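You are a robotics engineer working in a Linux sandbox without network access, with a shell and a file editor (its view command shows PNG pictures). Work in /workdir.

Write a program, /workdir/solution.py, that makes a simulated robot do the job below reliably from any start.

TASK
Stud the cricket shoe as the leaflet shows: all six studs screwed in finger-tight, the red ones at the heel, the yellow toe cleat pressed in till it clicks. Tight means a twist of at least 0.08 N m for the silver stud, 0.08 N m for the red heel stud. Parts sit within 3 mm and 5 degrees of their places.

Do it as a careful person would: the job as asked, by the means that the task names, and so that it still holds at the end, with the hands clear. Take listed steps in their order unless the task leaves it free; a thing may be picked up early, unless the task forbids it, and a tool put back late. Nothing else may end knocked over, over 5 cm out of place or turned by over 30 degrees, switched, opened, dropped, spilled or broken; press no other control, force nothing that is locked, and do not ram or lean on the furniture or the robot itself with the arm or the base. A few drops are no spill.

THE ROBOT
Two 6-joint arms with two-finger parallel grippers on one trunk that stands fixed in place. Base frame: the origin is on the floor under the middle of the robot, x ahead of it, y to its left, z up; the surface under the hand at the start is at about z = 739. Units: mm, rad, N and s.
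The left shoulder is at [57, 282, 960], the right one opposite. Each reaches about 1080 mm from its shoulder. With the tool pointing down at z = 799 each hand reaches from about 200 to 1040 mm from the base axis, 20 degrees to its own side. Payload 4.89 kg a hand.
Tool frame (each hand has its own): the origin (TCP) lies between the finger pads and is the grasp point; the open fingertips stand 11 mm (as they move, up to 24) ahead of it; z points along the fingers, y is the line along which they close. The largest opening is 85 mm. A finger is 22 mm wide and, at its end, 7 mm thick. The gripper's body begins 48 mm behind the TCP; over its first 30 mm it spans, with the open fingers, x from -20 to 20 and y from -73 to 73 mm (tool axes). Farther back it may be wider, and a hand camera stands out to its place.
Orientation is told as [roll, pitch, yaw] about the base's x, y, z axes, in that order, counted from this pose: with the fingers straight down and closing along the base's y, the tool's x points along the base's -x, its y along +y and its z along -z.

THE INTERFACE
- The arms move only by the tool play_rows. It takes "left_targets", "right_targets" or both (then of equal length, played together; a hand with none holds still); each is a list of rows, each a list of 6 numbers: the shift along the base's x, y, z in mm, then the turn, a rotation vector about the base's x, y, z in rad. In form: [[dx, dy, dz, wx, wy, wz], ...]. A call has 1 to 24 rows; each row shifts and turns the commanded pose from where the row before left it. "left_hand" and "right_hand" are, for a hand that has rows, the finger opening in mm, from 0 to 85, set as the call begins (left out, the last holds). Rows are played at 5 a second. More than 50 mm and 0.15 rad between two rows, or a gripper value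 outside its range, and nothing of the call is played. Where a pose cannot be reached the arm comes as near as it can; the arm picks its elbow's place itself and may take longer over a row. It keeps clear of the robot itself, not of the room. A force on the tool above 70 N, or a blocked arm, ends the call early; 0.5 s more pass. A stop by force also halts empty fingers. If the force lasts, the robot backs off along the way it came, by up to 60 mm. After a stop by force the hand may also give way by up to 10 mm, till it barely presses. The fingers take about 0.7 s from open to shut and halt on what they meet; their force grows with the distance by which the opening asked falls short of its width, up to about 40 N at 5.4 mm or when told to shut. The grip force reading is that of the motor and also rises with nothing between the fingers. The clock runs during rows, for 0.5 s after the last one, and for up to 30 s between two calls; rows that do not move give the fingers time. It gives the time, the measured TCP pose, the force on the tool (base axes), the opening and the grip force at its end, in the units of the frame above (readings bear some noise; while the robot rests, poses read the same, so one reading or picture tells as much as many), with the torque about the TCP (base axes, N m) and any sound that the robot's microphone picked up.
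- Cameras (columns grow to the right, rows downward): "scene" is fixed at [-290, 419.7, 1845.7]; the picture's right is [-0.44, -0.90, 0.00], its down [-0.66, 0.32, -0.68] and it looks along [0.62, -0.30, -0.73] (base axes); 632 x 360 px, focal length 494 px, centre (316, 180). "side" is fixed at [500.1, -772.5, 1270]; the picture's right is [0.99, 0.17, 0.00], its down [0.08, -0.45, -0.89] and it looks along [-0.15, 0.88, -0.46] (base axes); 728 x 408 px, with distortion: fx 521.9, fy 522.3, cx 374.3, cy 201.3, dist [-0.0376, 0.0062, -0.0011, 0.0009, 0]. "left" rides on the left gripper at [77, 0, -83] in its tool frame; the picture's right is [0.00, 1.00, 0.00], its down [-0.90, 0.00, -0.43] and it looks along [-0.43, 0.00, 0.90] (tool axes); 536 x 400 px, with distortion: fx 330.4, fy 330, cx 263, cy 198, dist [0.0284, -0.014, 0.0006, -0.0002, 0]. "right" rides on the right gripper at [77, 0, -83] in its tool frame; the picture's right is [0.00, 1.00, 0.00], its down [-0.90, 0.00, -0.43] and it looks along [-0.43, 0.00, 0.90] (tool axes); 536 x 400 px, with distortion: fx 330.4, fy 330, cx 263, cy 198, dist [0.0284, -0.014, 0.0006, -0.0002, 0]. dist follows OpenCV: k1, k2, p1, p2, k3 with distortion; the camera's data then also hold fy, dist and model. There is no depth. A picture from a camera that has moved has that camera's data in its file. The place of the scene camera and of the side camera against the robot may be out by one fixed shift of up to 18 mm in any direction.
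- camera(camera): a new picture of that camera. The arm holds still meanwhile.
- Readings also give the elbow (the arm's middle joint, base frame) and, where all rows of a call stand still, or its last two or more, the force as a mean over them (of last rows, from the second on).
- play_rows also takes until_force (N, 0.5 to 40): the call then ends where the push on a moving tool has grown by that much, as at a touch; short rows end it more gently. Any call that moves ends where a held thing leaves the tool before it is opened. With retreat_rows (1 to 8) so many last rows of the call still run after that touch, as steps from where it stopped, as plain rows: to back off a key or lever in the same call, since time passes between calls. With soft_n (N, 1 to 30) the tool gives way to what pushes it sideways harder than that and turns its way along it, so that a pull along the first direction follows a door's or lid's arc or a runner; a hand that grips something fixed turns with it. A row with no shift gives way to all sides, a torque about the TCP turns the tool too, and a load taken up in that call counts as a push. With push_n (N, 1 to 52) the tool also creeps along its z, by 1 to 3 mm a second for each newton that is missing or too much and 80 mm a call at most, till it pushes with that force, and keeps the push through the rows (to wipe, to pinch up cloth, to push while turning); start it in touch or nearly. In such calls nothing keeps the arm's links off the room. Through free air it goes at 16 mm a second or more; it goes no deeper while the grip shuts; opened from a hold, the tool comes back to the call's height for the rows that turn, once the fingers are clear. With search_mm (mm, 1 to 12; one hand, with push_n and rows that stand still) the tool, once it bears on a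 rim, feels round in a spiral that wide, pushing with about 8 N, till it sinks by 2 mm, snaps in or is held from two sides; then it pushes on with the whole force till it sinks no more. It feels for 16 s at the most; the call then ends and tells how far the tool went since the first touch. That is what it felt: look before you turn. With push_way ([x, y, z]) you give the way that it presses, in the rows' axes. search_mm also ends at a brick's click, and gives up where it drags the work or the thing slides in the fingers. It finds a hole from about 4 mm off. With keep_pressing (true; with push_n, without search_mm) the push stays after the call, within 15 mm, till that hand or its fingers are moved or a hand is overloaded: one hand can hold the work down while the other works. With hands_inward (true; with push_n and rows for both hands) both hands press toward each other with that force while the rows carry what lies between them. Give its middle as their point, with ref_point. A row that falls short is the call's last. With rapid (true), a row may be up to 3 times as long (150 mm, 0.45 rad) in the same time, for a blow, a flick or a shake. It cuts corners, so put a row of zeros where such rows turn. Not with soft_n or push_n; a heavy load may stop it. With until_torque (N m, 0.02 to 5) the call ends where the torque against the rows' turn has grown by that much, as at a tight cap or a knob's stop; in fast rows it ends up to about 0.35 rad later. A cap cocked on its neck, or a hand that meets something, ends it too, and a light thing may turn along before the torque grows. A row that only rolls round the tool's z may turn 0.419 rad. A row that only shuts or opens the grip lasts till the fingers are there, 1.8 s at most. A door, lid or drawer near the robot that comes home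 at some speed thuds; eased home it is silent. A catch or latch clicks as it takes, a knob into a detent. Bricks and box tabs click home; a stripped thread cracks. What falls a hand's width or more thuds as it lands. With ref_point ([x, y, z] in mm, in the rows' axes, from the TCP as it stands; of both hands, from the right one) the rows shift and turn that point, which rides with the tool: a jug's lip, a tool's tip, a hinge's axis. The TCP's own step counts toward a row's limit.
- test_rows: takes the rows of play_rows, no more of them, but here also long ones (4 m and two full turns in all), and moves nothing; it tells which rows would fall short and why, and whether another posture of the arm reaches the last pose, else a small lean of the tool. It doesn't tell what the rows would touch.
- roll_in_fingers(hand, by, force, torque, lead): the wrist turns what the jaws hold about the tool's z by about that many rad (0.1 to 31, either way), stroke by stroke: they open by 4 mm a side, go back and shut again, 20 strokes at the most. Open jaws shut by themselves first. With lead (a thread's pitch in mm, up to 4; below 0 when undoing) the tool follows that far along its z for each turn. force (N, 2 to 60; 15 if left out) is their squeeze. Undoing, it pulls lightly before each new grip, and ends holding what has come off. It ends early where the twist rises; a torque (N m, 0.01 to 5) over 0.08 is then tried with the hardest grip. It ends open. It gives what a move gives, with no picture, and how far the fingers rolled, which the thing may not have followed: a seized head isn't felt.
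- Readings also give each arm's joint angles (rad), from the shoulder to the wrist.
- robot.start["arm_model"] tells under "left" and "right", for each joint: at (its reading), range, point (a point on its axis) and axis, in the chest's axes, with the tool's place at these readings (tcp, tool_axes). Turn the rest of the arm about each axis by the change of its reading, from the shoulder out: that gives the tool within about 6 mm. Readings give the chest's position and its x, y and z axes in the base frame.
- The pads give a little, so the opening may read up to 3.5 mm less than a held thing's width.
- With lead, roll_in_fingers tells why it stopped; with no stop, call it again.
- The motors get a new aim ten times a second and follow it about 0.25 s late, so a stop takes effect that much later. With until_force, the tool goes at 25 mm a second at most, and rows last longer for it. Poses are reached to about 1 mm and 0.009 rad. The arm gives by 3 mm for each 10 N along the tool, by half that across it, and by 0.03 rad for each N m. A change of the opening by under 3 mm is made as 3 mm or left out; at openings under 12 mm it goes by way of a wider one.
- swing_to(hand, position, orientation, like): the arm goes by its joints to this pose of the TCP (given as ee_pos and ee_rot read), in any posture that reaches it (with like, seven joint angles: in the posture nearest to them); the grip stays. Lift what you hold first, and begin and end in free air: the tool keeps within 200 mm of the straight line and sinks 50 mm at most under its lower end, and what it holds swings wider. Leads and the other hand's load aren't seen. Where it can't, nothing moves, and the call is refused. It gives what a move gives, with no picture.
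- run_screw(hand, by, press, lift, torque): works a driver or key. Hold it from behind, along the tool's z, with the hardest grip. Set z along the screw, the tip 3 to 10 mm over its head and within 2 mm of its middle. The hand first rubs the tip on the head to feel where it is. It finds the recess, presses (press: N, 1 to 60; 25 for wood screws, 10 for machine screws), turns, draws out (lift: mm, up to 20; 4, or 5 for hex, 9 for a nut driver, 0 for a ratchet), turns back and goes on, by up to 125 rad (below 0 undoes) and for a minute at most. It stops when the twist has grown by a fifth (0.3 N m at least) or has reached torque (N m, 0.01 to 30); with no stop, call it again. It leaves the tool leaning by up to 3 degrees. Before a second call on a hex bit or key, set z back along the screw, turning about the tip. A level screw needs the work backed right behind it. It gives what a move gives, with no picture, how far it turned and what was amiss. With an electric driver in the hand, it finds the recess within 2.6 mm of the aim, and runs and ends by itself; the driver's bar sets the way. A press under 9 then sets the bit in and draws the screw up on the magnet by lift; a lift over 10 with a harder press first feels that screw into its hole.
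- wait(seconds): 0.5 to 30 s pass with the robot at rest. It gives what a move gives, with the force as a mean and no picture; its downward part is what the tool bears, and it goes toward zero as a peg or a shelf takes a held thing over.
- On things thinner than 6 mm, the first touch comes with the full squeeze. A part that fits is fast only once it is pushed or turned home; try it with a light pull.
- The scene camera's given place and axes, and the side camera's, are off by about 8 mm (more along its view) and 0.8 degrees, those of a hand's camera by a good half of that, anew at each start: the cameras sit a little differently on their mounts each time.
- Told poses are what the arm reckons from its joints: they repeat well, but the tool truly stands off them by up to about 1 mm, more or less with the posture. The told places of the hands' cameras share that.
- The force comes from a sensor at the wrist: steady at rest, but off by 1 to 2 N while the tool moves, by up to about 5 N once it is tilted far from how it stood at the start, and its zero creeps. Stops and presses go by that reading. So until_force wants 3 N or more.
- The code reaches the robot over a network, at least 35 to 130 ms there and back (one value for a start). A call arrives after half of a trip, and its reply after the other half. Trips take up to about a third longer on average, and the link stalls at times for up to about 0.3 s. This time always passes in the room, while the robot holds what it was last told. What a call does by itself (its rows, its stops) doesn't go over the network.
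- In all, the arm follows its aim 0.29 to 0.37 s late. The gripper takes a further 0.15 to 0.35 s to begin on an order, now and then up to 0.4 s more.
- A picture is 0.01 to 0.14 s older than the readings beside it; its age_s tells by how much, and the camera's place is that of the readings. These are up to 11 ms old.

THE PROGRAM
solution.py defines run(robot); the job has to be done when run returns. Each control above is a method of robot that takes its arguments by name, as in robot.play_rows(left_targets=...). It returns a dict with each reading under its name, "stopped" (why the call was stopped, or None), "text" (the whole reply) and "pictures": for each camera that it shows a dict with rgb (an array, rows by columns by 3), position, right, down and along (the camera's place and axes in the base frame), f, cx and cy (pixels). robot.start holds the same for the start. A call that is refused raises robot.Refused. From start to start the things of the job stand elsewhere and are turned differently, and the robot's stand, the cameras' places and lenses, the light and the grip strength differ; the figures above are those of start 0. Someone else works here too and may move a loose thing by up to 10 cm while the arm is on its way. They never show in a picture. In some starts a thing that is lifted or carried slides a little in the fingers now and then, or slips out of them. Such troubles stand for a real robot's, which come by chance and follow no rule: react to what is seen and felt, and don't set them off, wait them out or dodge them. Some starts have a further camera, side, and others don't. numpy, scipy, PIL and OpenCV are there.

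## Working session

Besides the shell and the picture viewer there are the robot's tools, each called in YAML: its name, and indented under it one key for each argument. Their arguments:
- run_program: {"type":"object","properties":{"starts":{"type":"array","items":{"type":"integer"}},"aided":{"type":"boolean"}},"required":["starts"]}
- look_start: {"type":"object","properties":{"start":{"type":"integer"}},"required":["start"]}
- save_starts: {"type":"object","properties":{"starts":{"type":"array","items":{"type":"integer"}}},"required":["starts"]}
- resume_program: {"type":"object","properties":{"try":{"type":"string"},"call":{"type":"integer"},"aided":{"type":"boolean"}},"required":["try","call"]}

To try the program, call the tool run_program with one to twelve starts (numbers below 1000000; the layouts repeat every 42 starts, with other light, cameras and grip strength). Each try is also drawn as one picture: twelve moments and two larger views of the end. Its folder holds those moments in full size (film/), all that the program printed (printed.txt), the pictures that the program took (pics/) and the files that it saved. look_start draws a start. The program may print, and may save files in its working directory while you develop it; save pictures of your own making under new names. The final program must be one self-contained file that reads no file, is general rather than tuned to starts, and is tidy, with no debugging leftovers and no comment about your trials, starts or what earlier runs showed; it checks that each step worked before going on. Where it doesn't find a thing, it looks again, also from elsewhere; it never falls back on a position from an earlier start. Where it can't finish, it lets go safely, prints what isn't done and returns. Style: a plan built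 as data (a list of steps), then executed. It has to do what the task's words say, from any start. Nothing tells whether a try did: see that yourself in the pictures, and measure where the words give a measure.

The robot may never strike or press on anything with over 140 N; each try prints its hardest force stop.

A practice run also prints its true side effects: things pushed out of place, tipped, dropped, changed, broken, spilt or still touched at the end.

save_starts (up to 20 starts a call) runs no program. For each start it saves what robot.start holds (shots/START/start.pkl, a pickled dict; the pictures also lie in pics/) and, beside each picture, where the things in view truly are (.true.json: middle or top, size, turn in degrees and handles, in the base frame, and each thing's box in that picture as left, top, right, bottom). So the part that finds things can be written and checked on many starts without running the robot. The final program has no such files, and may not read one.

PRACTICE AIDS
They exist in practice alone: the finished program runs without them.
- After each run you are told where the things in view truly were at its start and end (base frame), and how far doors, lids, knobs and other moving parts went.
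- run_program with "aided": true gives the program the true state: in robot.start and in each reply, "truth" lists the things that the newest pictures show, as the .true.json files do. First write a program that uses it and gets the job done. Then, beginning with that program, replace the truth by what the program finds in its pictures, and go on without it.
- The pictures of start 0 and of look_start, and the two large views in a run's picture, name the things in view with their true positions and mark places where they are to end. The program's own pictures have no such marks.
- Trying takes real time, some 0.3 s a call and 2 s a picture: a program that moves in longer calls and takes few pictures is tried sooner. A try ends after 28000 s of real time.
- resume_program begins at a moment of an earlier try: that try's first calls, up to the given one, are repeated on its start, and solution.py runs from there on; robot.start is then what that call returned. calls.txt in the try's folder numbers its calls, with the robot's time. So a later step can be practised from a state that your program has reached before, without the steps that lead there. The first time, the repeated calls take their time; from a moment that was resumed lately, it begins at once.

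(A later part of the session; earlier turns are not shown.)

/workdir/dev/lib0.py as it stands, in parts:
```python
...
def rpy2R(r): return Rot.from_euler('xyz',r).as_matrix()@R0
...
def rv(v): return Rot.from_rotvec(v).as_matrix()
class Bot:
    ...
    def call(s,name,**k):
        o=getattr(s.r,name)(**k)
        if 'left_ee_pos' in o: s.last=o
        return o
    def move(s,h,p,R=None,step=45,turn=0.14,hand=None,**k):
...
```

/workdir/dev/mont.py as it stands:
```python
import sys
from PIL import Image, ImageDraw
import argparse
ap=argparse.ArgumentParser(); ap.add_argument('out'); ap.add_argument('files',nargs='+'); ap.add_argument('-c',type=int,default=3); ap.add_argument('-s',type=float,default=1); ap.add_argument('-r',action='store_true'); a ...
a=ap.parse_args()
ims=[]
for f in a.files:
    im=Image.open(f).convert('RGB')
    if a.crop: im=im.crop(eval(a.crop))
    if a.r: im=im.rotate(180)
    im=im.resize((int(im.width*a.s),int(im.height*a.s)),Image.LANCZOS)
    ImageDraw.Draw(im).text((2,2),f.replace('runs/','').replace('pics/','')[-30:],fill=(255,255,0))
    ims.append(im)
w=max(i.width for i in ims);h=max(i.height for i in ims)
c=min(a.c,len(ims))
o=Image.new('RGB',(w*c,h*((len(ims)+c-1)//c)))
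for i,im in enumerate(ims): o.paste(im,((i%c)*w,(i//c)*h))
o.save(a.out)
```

View /tmp/v/a.png

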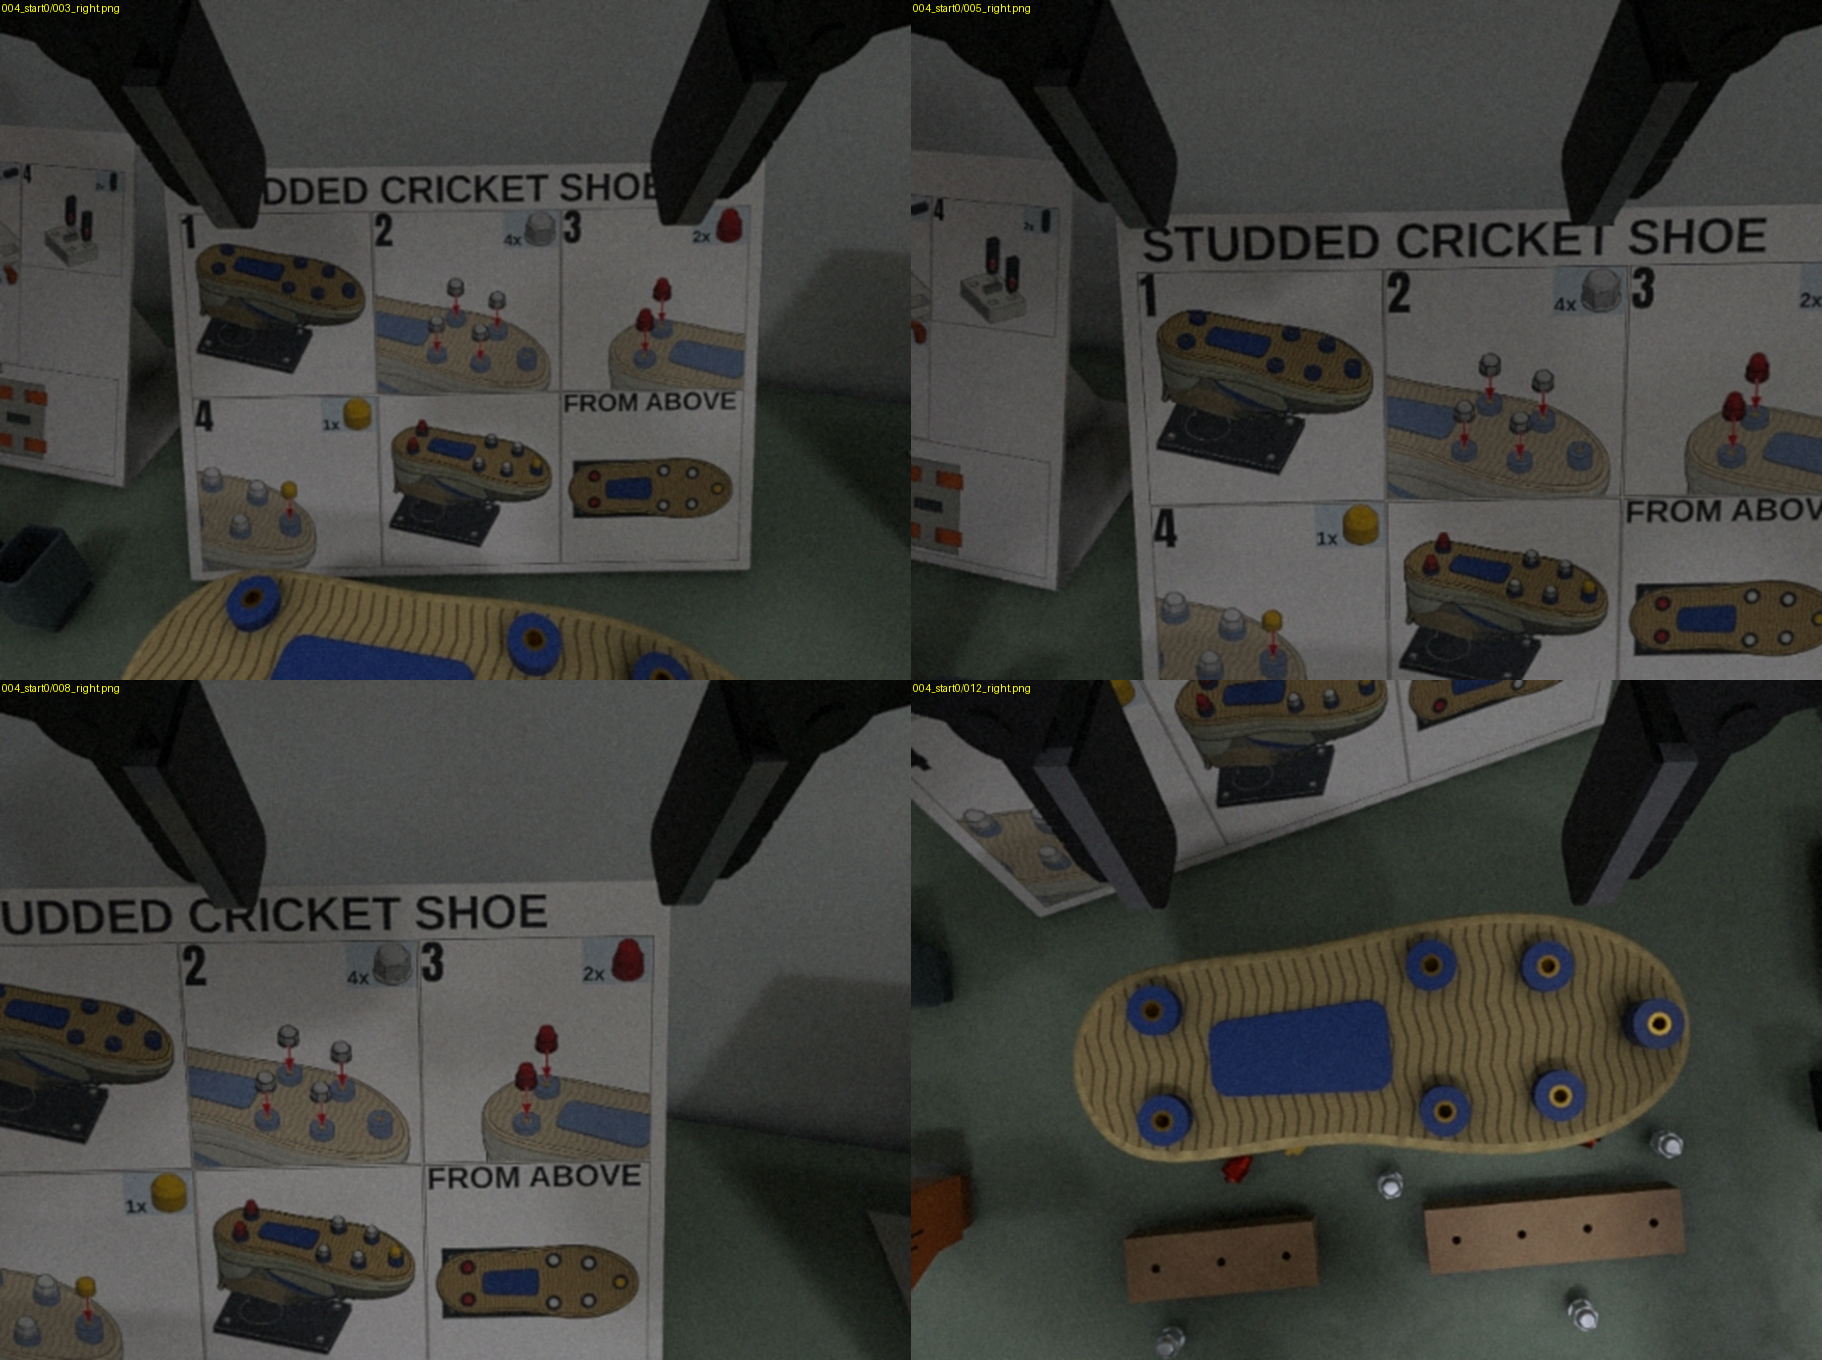

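View /tmp/v/b.png

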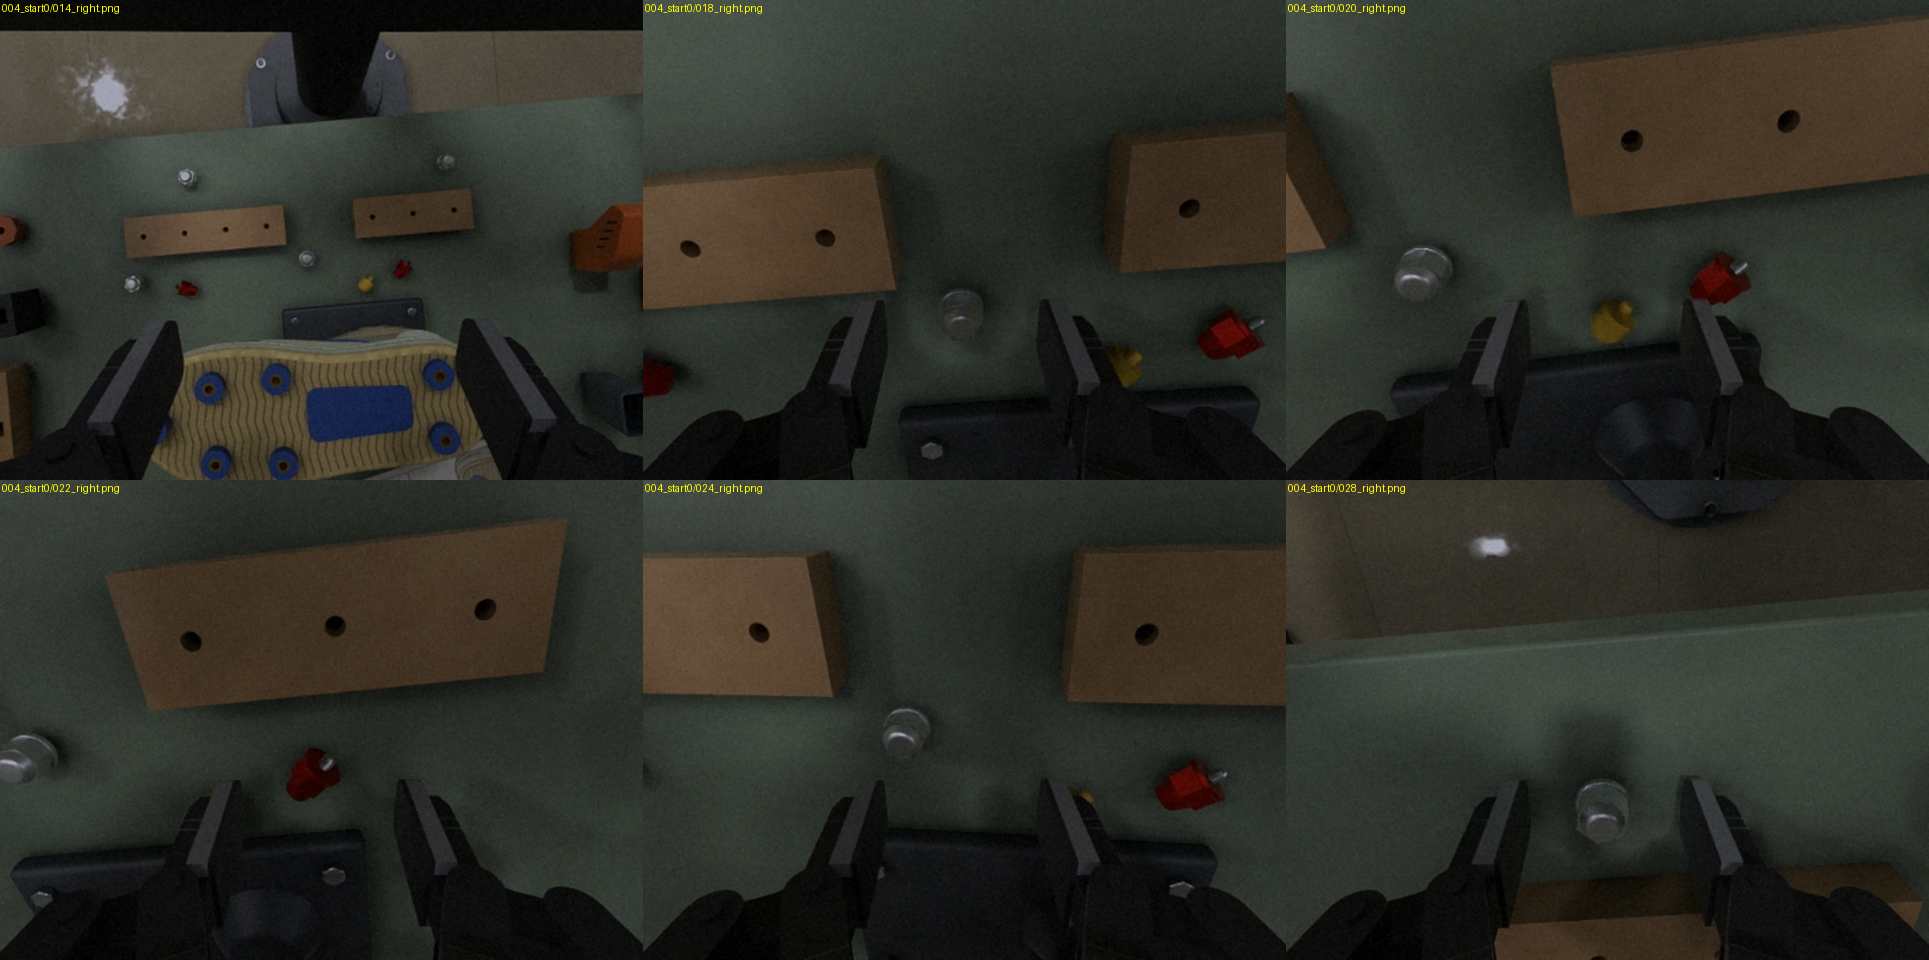

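```bash
cd /workdir; python3 - <<'E'
import pickle,numpy as np
for s in range(40):
    d=pickle.load(open(f'shots/{s}/start.pkl','rb'))
    m=d['arm_model']['right']; P=np.array(m['point']); l=d['arm_model']['left']
    p=d['pictures']['right']
    print(s,P[0],l['point'][0],np.round(np.linalg.norm(np.diff(P,axis=0),axis=1)),d['chest position'],p['rgb'].shape,p['f'],p['cx'],p['cy'],p.get('dist',[0])[0],d['pictures']['left']['f'],d['pictures']['scene']['rgb'].shape, np.round(p['position']-d['right_ee_pos']),p['along'])
E
python3 dev/mont.py /tmp/v/a.png shots/{25,13,17,31,35,3}/pics/000_{scene,side}.png -c 3 -s 0.9
```

```text
0 [  60. -420.    0.] [60.0, 420.0, 0.0] [138.   0. 445. 392. 127. 141.] [-0.1, 0.0, 960.0] (400, 536, 3) 330.4 263.0 198.0 0.0284 330.4 (360, 632, 3) [-76.   0.  82.] [ 4.298e-01 -4.000e-04 -9.029e-01]
1 [  60. -420.    0.] [60.0, 420.0, 0.0] [138.   0. 445. 392. 127. 141.] [0.0, -0.0, 959.9] (400, 536, 3) 330.4 263.0 198.0 0.0284 330.4 (360, 632, 3) [-76.  -1.  83.] [ 0.4281  0.0017 -0.9037]
2 [  60. -420.    0.] [60.0, 420.0, 0.0] [138.   0. 445. 392. 127. 141.] [-0.1, 0.1, 960.0] (400, 536, 3) 330.4 263.0 198.0 0.0284 330.4 (360, 632, 3) [-76.   0.  82.] [ 0.431  -0.0016 -0.9024]
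3 [  60. -420.    0.] [60.0, 420.0, 0.0] [138.   0. 445. 392. 127. 141.] [0.1, 0.0, 960.0] (400, 536, 3) 330.4 263.0 198.0 0.0284 330.4 (360, 632, 3) [-76.  -0.  83.] [ 0.4297  0.003  -0.903 ]
4 [  60. -420.    0.] [60.0, 420.0, 0.0] [138.   0. 445. 392. 127. 141.] [-0.0, -0.1, 959.9] (400, 536, 3) 330.4 263.0 198.0 0.0284 330.4 (360, 632, 3) [-76.   0.  83.] [ 4.312e-01  7.000e-04 -9.022e-01]
5 [  60. -420.    0.] [60.0, 420.0, 0.0] [138.   0. 445. 392. 127. 141.] [0.1, 0.1, 960.0] (400, 536, 3) 330.4 263.0 198.0 0.0284 330.4 (360, 632, 3) [-76.   0.  83.] [ 0.4315 -0.0018 -0.9022]
6 [  60. -420.    0.] [60.0, 420.0, 0.0] [138.   0. 445. 392. 127. 141.] [-0.1, -0.1, 960.0] (400, 536, 3) 330.4 263.0 198.0 0.0284 330.4 (360, 632, 3) [-76.   0.  82.] [ 4.287e-01 -1.000e-04 -9.035e-01]
7 [  60. -420.    0.] [60.0, 420.0, 0.0] [138.   0. 445. 392. 127. 141.] [0.1, -0.2, 960.1] (400, 536, 3) 330.4 263.0 198.0 0.0284 330.4 (360, 632, 3) [-77.  -0.  82.] [ 4.318e-01  9.000e-04 -9.020e-01]
8 [  60. -420.    0.] [60.0, 420.0, 0.0] [138.   0. 445. 392. 127. 141.] [0.0, 0.1, 960.0] (400, 536, 3) 330.4 263.0 198.0 0.0284 330.4 (360, 632, 3) [-76.   0.  82.] [ 4.305e-01 -8.000e-04 -9.026e-01]
9 [  60. -420.    0.] [60.0, 420.0, 0.0] [138.   0. 445. 392. 127. 141.] [0.0, -0.0, 959.8] (400, 536, 3) 330.4 263.0 198.0 0.0284 330.4 (360, 632, 3) [-76.   0.  82.] [ 4.297e-01 -5.000e-04 -9.029e-01]
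10 [  60. -420.    0.] [60.0, 420.0, 0.0] [138.   0. 445. 392. 127. 141.] [-0.0, 0.0, 960.0] (400, 536, 3) 330.4 263.0 198.0 0.0284 330.4 (360, 632, 3) [-76.  -0.  82.] [ 4.321e-01 -1.000e-04 -9.018e-01]
11 [  60. -420.    0.] [60.0, 420.0, 0.0] [138.   0. 445. 392. 127. 141.] [0.0, 0.0, 959.9] (400, 536, 3) 330.4 263.0 198.0 0.0284 330.4 (360, 632, 3) [-76.   0.  82.] [ 0.4317 -0.0014 -0.902 ]
12 [  60. -420.    0.] [60.0, 420.0, 0.0] [138.   0. 445. 392. 127. 141.] [0.0, 0.1, 959.9] (400, 536, 3) 330.4 263.0 198.0 0.0284 330.4 (360, 632, 3) [-76.   0.  82.] [ 4.303e-01 -5.000e-04 -9.026e-01]
13 [  60. -420.    0.] [60.0, 420.0, 0.0] [138.   0. 445. 392. 127. 141.] [-0.1, 0.1, 960.0] (400, 536, 3) 330.4 263.0 198.0 0.0284 330.4 (360, 632, 3) [-77.   0.  82.] [ 4.309e-01  9.000e-04 -9.023e-01]
14 [  60. -420.    0.] [60.0, 420.0, 0.0] [138.   0. 445. 392. 127. 141.] [-0.0, -0.0, 960.0] (400, 536, 3) 330.4 263.0 198.0 0.0284 330.4 (360, 632, 3) [-76.   0.  82.] [ 4.302e-01  1.000e-04 -9.027e-01]
15 [  60. -420.    0.] [60.0, 420.0, 0.0] [138.   0. 445. 392. 127. 141.] [-0.0, 0.0, 960.1] (400, 536, 3) 330.4 263.0 198.0 0.0284 330.4 (360, 632, 3) [-76.   0.  82.] [ 4.307e-01 -8.000e-04 -9.025e-01]
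16 [  60. -420.    0.] [60.0, 420.0, 0.0] [138.   0. 445. 392. 127. 141.] [-0.0, 0.1, 960.1] (400, 536, 3) 330.4 263.0 198.0 0.0284 330.4 (360, 632, 3) [-76.   0.  82.] [ 0.4302 -0.001  -0.9027]
17 [  60. -420.    0.] [60.0, 420.0, 0.0] [138.   0. 445. 392. 127. 141.] [-0.1, 0.1, 960.1] (400, 536, 3) 330.4 263.0 198.0 0.0284 330.4 (360, 632, 3) [-76.   1.  82.] [ 0.4295 -0.0022 -0.903 ]
18 [  60. -420.    0.] [60.0, 420.0, 0.0] [138.   0. 445. 392. 127. 141.] [0.0, 0.1, 960.2] (400, 536, 3) 330.4 263.0 198.0 0.0284 330.4 (360, 632, 3) [-76.  -0.  82.] [ 4.298e-01 -7.000e-04 -9.029e-01]
19 [  60. -420.    0.] [60.0, 420.0, 0.0] [138.   0. 445. 392. 127. 141.] [-0.0, 0.1, 960.1] (400, 536, 3) 330.4 263.0 198.0 0.0284 330.4 (360, 632, 3) [-76.  -0.  82.] [ 4.322e-01  5.000e-04 -9.017e-01]
20 [  60. -420.    0.] [60.0, 420.0, 0.0] [138.   0. 445. 392. 127. 141.] [0.0, 0.1, 960.1] (400, 536, 3) 330.4 263.0 198.0 0.0284 330.4 (360, 632, 3) [-76.   0.  83.] [ 4.309e-01  2.000e-04 -9.024e-01]
21 [  60. -420.    0.] [60.0, 420.0, 0.0] [138.   0. 445. 392. 127. 141.] [-0.1, -0.0, 960.0] (400, 536, 3) 330.4 263.0 198.0 0.0284 330.4 (360, 632, 3) [-76.   0.  82.] [ 0.4302  0.0021 -0.9027]
22 [  60. -420.    0.] [60.0, 420.0, 0.0] [138.   0. 445. 392. 127. 141.] [0.2, 0.1, 960.0] (400, 536, 3) 330.4 263.0 198.0 0.0284 330.4 (360, 632, 3) [-76.   0.  82.] [ 4.303e-01 -4.000e-04 -9.027e-01]
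23 [  60. -420.    0.] [60.0, 420.0, 0.0] [138.   0. 445. 392. 127. 141.] [-0.1, -0.1, 959.9] (400, 536, 3) 330.4 263.0 198.0 0.0284 330.4 (360, 632, 3) [-76.   0.  83.] [ 0.427  -0.     -0.9042]
24 [  60. -420.    0.] [60.0, 420.0, 0.0] [138.   0. 445. 392. 127. 141.] [0.1, 0.1, 960.1] (400, 536, 3) 330.4 263.0 198.0 0.0284 330.4 (360, 632, 3) [-77.   0.  82.] [ 4.322e-01  2.000e-04 -9.018e-01]
25 [  60. -420.    0.] [60.0, 420.0, 0.0] [138.   0. 445. 392. 127. 141.] [-0.0, -0.1, 960.0] (400, 536, 3) 330.4 263.0 198.0 0.0284 330.4 (360, 632, 3) [-76.  -0.  82.] [ 0.4307  0.0023 -0.9025]
26 [  60. -420.    0.] [60.0, 420.0, 0.0] [138.   0. 445. 392. 127. 141.] [0.1, -0.1, 960.1] (400, 536, 3) 330.4 263.0 198.0 0.0284 330.4 (360, 632, 3) [-76.   0.  82.] [ 0.4291  0.0014 -0.9033]
27 [  60. -420.    0.] [60.0, 420.0, 0.0] [138.   0. 445. 392. 127. 141.] [-0.0, 0.1, 960.0] (400, 536, 3) 330.4 263.0 198.0 0.0284 330.4 (360, 632, 3) [-77.   0.  82.] [ 4.313e-01  1.000e-04 -9.022e-01]
28 [  60. -420.    0.] [60.0, 420.0, 0.0] [138.   0. 445. 392. 127. 141.] [-0.1, 0.1, 960.0] (400, 536, 3) 330.4 263.0 198.0 0.0284 330.4 (360, 632, 3) [-76.   0.  82.] [ 4.299e-01  9.000e-04 -9.029e-01]
29 [  60. -420.    0.] [60.0, 420.0, 0.0] [138.   0. 445. 392. 127. 141.] [0.1, -0.1, 960.0] (400, 536, 3) 330.4 263.0 198.0 0.0284 330.4 (360, 632, 3) [-76.  -0.  82.] [ 4.305e-01  4.000e-04 -9.025e-01]
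30 [  60. -420.    0.] [60.0, 420.0, 0.0] [138.   0. 445. 392. 127. 141.] [0.2, -0.0, 960.0] (400, 536, 3) 330.4 263.0 198.0 0.0284 330.4 (360, 632, 3) [-76.   0.  82.] [ 4.292e-01  5.000e-04 -9.033e-01]
31 [  60. -420.    0.] [60.0, 420.0, 0.0] [138.   0. 445. 392. 127. 141.] [0.1, 0.1, 959.8] (400, 536, 3) 330.4 263.0 198.0 0.0284 330.4 (360, 632, 3) [-77.   0.  82.] [ 4.339e-01  9.000e-04 -9.010e-01]
32 [  60. -420.    0.] [60.0, 420.0, 0.0] [138.   0. 445. 392. 127. 141.] [-0.1, -0.1, 960.1] (400, 536, 3) 330.4 263.0 198.0 0.0284 330.4 (360, 632, 3) [-76.  -0.  83.] [ 4.310e-01  3.000e-04 -9.024e-01]
33 [  60. -420.    0.] [60.0, 420.0, 0.0] [138.   0. 445. 392. 127. 141.] [0.2, -0.0, 960.0] (400, 536, 3) 330.4 263.0 198.0 0.0284 330.4 (360, 632, 3) [-76.   0.  82.] [ 0.4321  0.     -0.9018]
34 [  60. -420.    0.] [60.0, 420.0, 0.0] [138.   0. 445. 392. 127. 141.] [0.1, 0.1, 960.0] (400, 536, 3) 330.4 263.0 198.0 0.0284 330.4 (360, 632, 3) [-77.   0.  83.] [ 4.312e-01  2.000e-04 -9.023e-01]
35 [  60. -420.    0.] [60.0, 420.0, 0.0] [138.   0. 445. 392. 127. 141.] [0.1, -0.1, 960.0] (400, 536, 3) 330.4 263.0 198.0 0.0284 330.4 (360, 632, 3) [-77.  -0.  82.] [ 4.291e-01  7.000e-04 -9.032e-01]
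36 [  60. -420.    0.] [60.0, 420.0, 0.0] [138.   0. 445. 392. 127. 141.] [0.0, -0.1, 960.0] (400, 536, 3) 330.4 263.0 198.0 0.0284 330.4 (360, 632, 3) [-76.   0.  82.] [ 4.298e-01  6.000e-04 -9.029e-01]
37 [  60. -420.    0.] [60.0, 420.0, 0.0] [138.   0. 445. 392. 127. 141.] [0.0, -0.0, 960.1] (400, 536, 3) 330.4 263.0 198.0 0.0284 330.4 (360, 632, 3) [-76.   0.  83.] [ 0.4289 -0.     -0.9034]
38 [  60. -420.    0.] [60.0, 420.0, 0.0] [138.   0. 445. 392. 127. 141.] [-0.2, -0.0, 959.9] (400, 536, 3) 330.4 263.0 198.0 0.0284 330.4 (360, 632, 3) [-76.   0.  83.] [ 0.432   0.001  -0.9019]
39 [  60. -420.    0.] [60.0, 420.0, 0.0] [138.   0. 445. 392. 127. 141.] [0.0, 0.1, 960.1] (400, 536, 3) 330.4 263.0 198.0 0.0284 330.4 (360, 632, 3) [-76.   0.  82.] [ 4.304e-01  9.000e-04 -9.026e-01]
```

View /tmp/v/a.png

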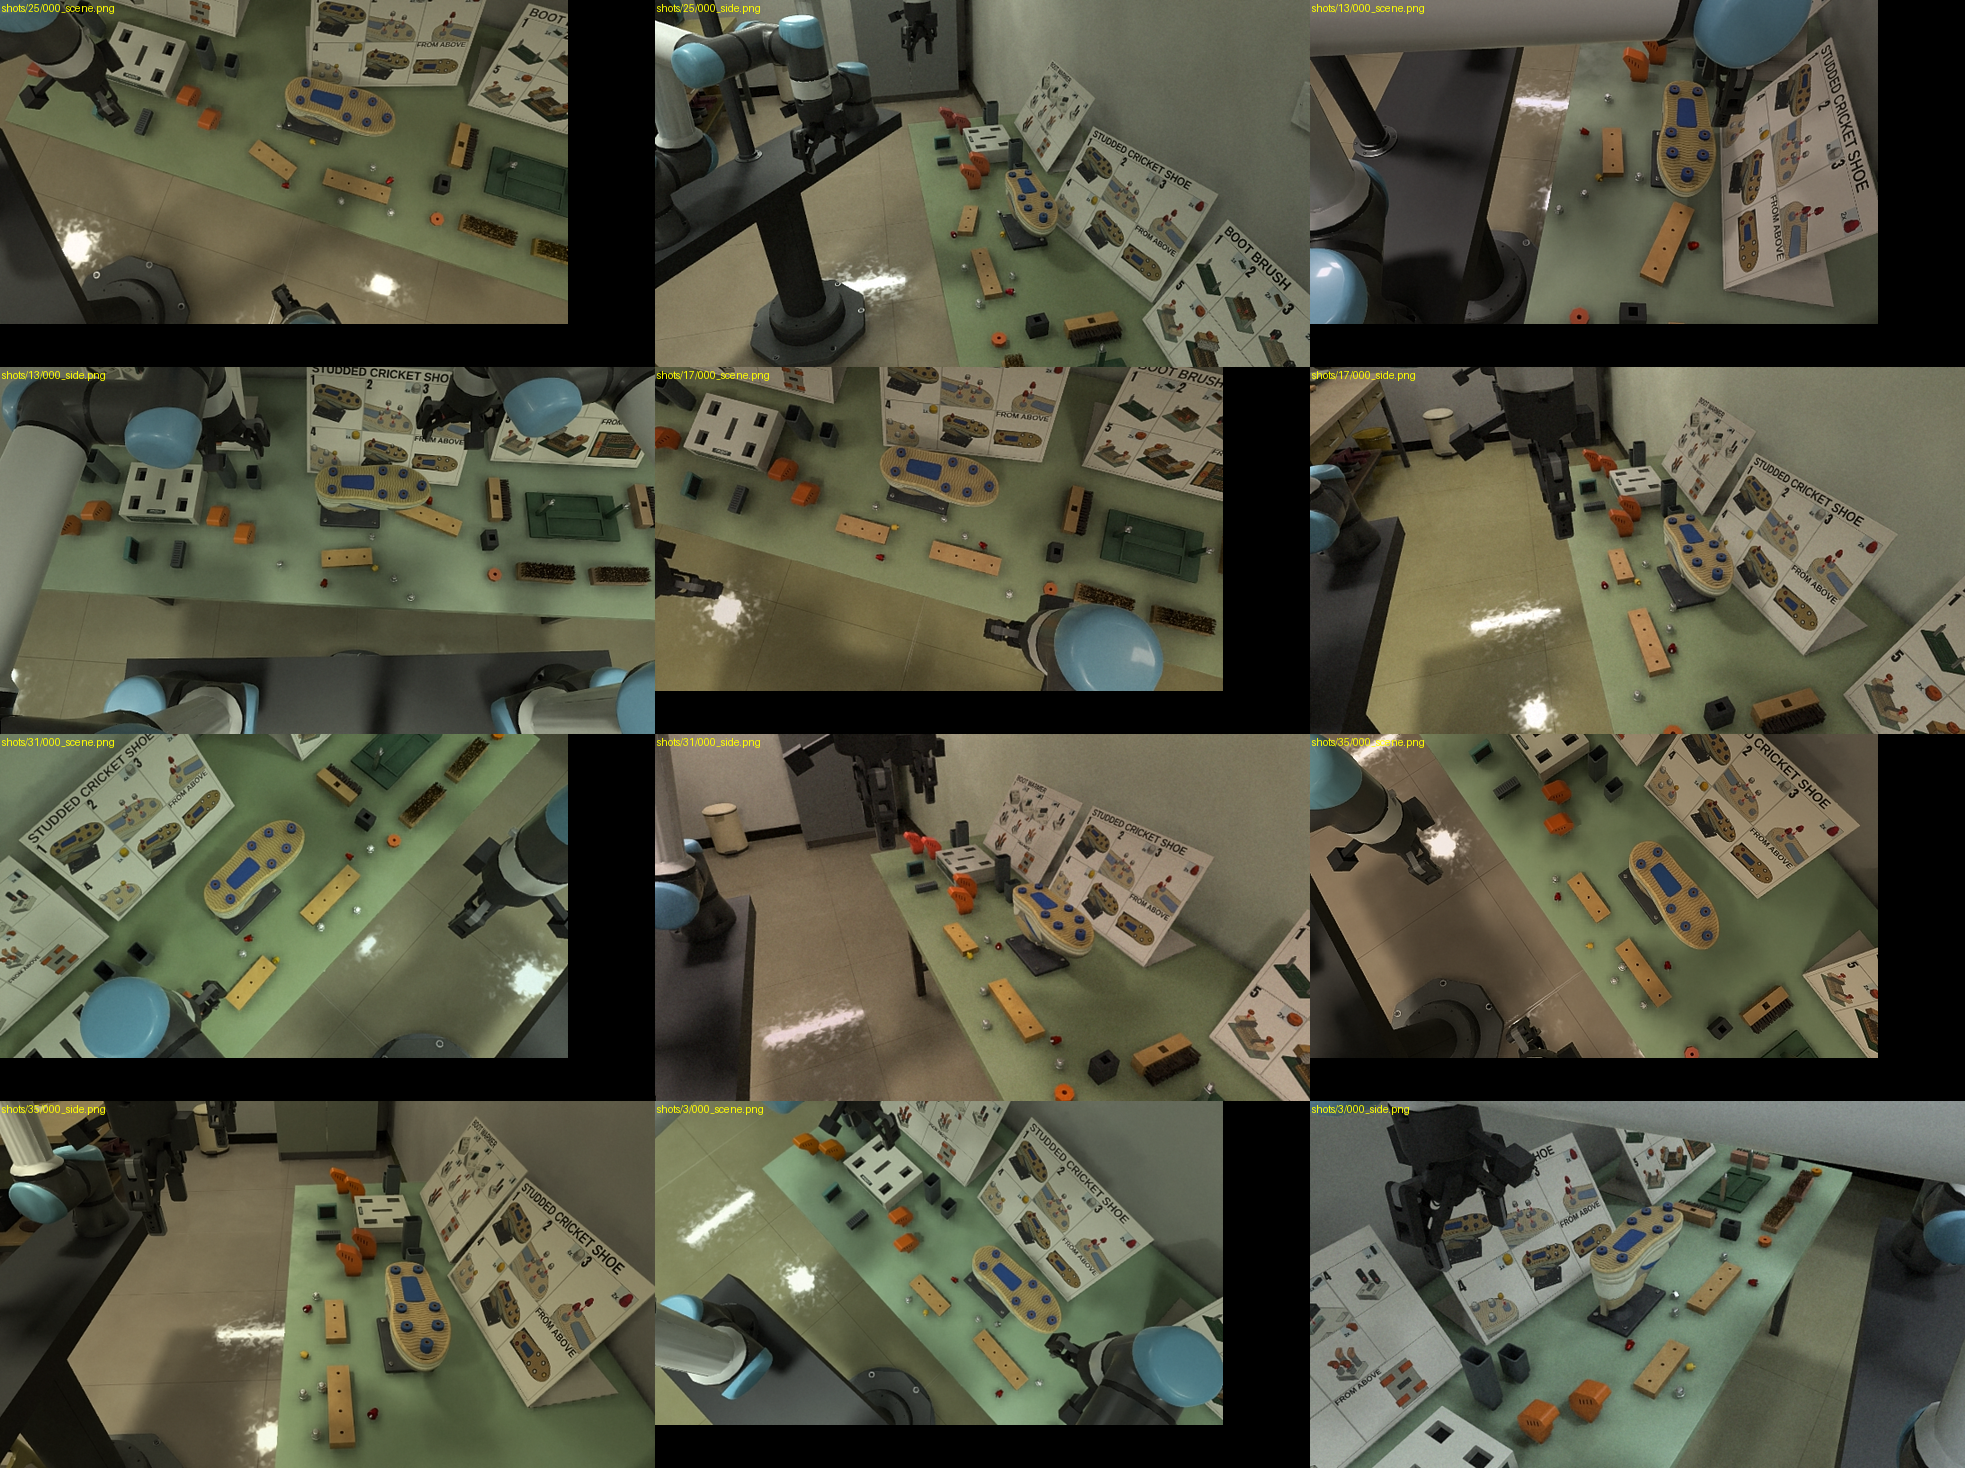

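```bash
cd /workdir; ls . dev runs; python3 dev/mont.py /tmp/v/a.png shots/{3,17,31,35,13,7}/pics/000_side.png -c 2 -s 1.35
```

```text
.:
dev
pics
runs
shots
solution.py
start0

dev:
lib0.py
mont.py

runs:
003_start4
004_start0
```

View /tmp/v/a.png

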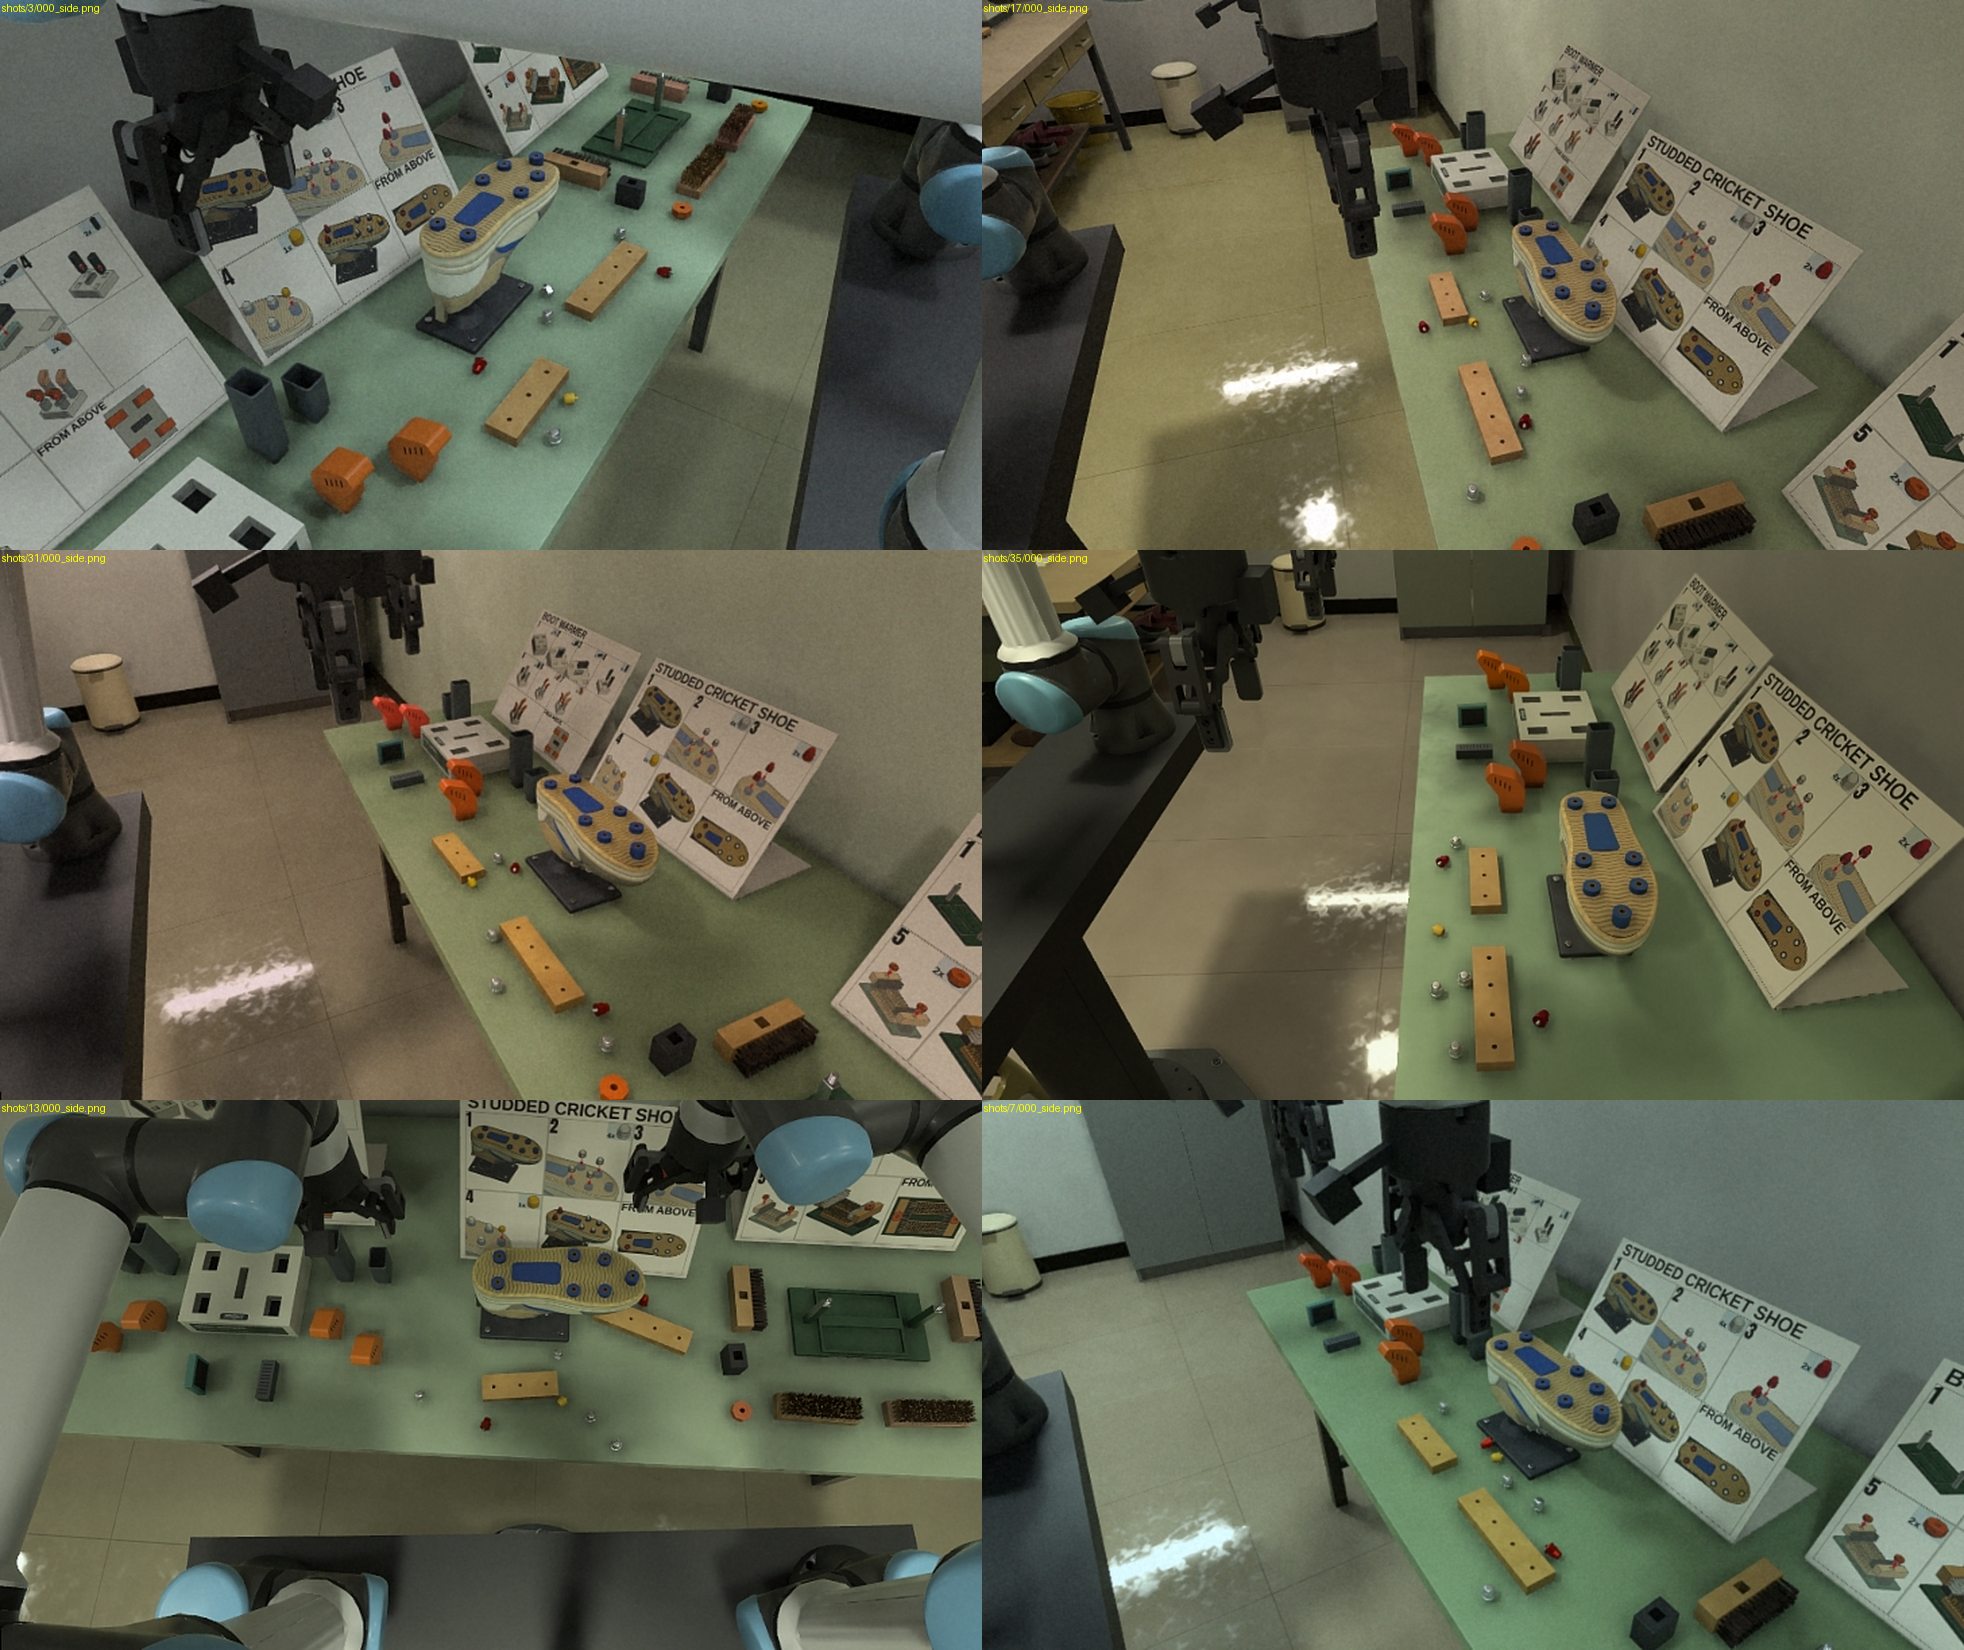

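```bash
cd /workdir; cat >> dev/lib0.py <<'E'

def ik(h,p,R):
    """returns q0,q1,q3,q4,q5,q6, slack"""
    s=1 if h=='right' else -1
    M=np.diag([1,s,1.]); p=M@np.array(p,float); x=M@R[:,0]; z=M@R[:,2]
    W=p-242*z-np.array([60,-420,960.])
    r=np.hypot(W[0],W[1])
    if r<140: return None
    q0=np.arctan2(W[1],W[0])-np.arcsin(134/r)
    e=np.array([np.cos(q0),np.sin(q0),0]); n=np.array([-np.sin(q0),np.cos(q0),0])
    c=np.cross(z,n); sn=np.linalg.norm(c); c/=sn
    q5=np.arctan2(sn,z@n)
    a=W@e-100*(c@e); b=W[2]-100*c[2]; d=np.hypot(a,b)
    cc=(d*d-425**2-392**2)/(2*425*392)
    if abs(cc)>1: return None
    q3=np.arccos(cc); q1=np.arctan2(a,b)-np.arctan2(392*np.sin(q3),425+392*cc)
    q4=q1+q3-np.arctan2(-c[2],c@e)
    q6=np.arctan2(np.cross(-c,x)@z,-c@x)
    return np.array([q0,q1,q3,q4,q5,q6]),817-d
E
cat > /tmp/t.py <<'E'
exec(open('/workdir/dev/lib0.py').read())
for s in (0,4,7):
    d=pickle.load(open(f'/workdir/shots/{s}/start.pkl','rb'))
    for h in ('left','right'):
        print(np.round(ik(h,d[h+'_ee_pos'],rpy2R(d[h+'_ee_rot']))[0],3),d[h+'_joint angles'])
def fk(m,q):
    p=np.array(m['tcp']);R=np.array(m['tool_axes']).T
    for i in range(6,-1,-1):
        if i==2: continue
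        Q=rv(np.array(m['axis'][i])*(q[i]-m['at'][i])); c=np.array(m['point'][i])
        p=c+Q@(p-c);R=Q@R
    return p+[0,0,960],R
for h in ('left','right'):
    q=[0.3,0.4,0,1.2,2.0,1.1,0.9]
    print(ik(h,*fk(d['arm_model'][h],q)))
print(ik('right',[620,0,880],rpy2R([0,-1.57,0.5])))
print(ik('left',[600,-50,1100],rpy2R([0,0.44,0.5])))
E
python3 /tmp/t.py
```

```text
[0.019 0.227 1.435 1.66  1.573 0.019] [0.019, 0.225, 0.0, 1.436, 1.662, 1.573, 0.019]
[0.202 0.034 1.599 1.633 1.571 0.202] [0.202, 0.035, 0.0, 1.599, 1.632, 1.571, 0.202]
[-0.213 -0.009  1.669  1.66   1.571 -0.213] [-0.213, -0.009, 0.0, 1.669, 1.662, 1.571, -0.213]
[0.522 0.147 1.436 1.584 1.571 0.522] [0.522, 0.148, 0.0, 1.436, 1.583, 1.571, 0.524]
[0.269 0.105 1.388 1.493 1.571 0.269] [0.269, 0.105, 0.0, 1.388, 1.492, 1.571, 0.269]
[ 0.092 -0.076  1.574  1.5    1.571  0.089] [0.093, -0.077, 0.0, 1.574, 1.501, 1.571, 0.089]
(array([0.30013384, 0.40010532, 1.19988098, 1.9998848 , 1.09998189,
       0.89998629]), np.float64(142.41600643188474))
(array([0.30013062, 0.40006984, 1.20025638, 2.00030716, 1.10014083,
       0.90009245]), np.float64(142.5024241937133))
(array([ 4.24103226e-01,  1.06507713e+00,  1.89688842e+00,  4.53196325e+00,
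        1.49489958e+00, -6.05549450e-05]), np.float64(339.97742301657473))
(array([0.41056013, 0.66200686, 0.77711643, 1.15803653, 1.22767599,
       0.86154468]), np.float64(60.79888887972868))
```

```bash
cd /workdir; cat dev/lib0.py > solution.py; cat >> solution.py <<'E'
def run(robot):
    b=Bot(robot)
    t=robot.start['truth']
    far=t[0]['centre'][0]>700
    log=[]
    def snap(h):
        o=b.call('camera',camera=h); log.append((h,{k:v for k,v in b.last.items() if k!='pictures'},o['pictures'][h]))
    if far:
        b.move('left',[500,300,1150])
        R=rpy2R([0,-1.57,0.5])
        b.move('right',[620,0,880],R)
        Rl=rpy2R([0,0.444,0.5]); c=np.array([620,0,880])-R[:,2]*70+[0,0,290]
        b.move('left',c-Rl@[77,0,-83],Rl)
        for w in (85,50,35,26,18,0):
            b.call('play_rows',right_targets=[[0]*6]*4,right_hand=w); snap('left')
        b.move('right',[620,0,880],R@rv([0,0,1.5708]),hand=30); snap('left')
        b.move('right',[620,0,880],R)
        b.move('right',[620,0,880],R@rv([0,0,-1.5708]),hand=30); snap('left')
        b.move('right',[620,0,880],R@rv([0,0,-3.0]),hand=30); snap('left')
    else:
        b.move('left',[450,450,1150])
        S=np.array([540,-40,880.])
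        for yaw,pit,rol,d in [(0,.44,0,280),(0,0,0,280),(0,-.4,0,280),(0,.2,.4,280),(0,.2,-.4,280),(1.57,.44,0,330),(1.57,0,0,330),(2.8,.44,0,300),(1.2,.44,0,350),(0,.44,0,350),(-1.57,.44,0,330),(-1.57,0,0,330),(0,.44,0,220)]:
            R=rpy2R([rol,pit,yaw]); c=S-R@np.array([-0.43,0,0.903])*d-R@np.array([.903,0,.43])*d*.15
            p=c-R@[77,0,-83]; print(ik('right',p,R))
            b.move('right',p,R); b.call('wait',seconds=0.5); snap('right')
    pickle.dump(log,open('log.pkl','wb'))
E
```

```text
(no output)
```

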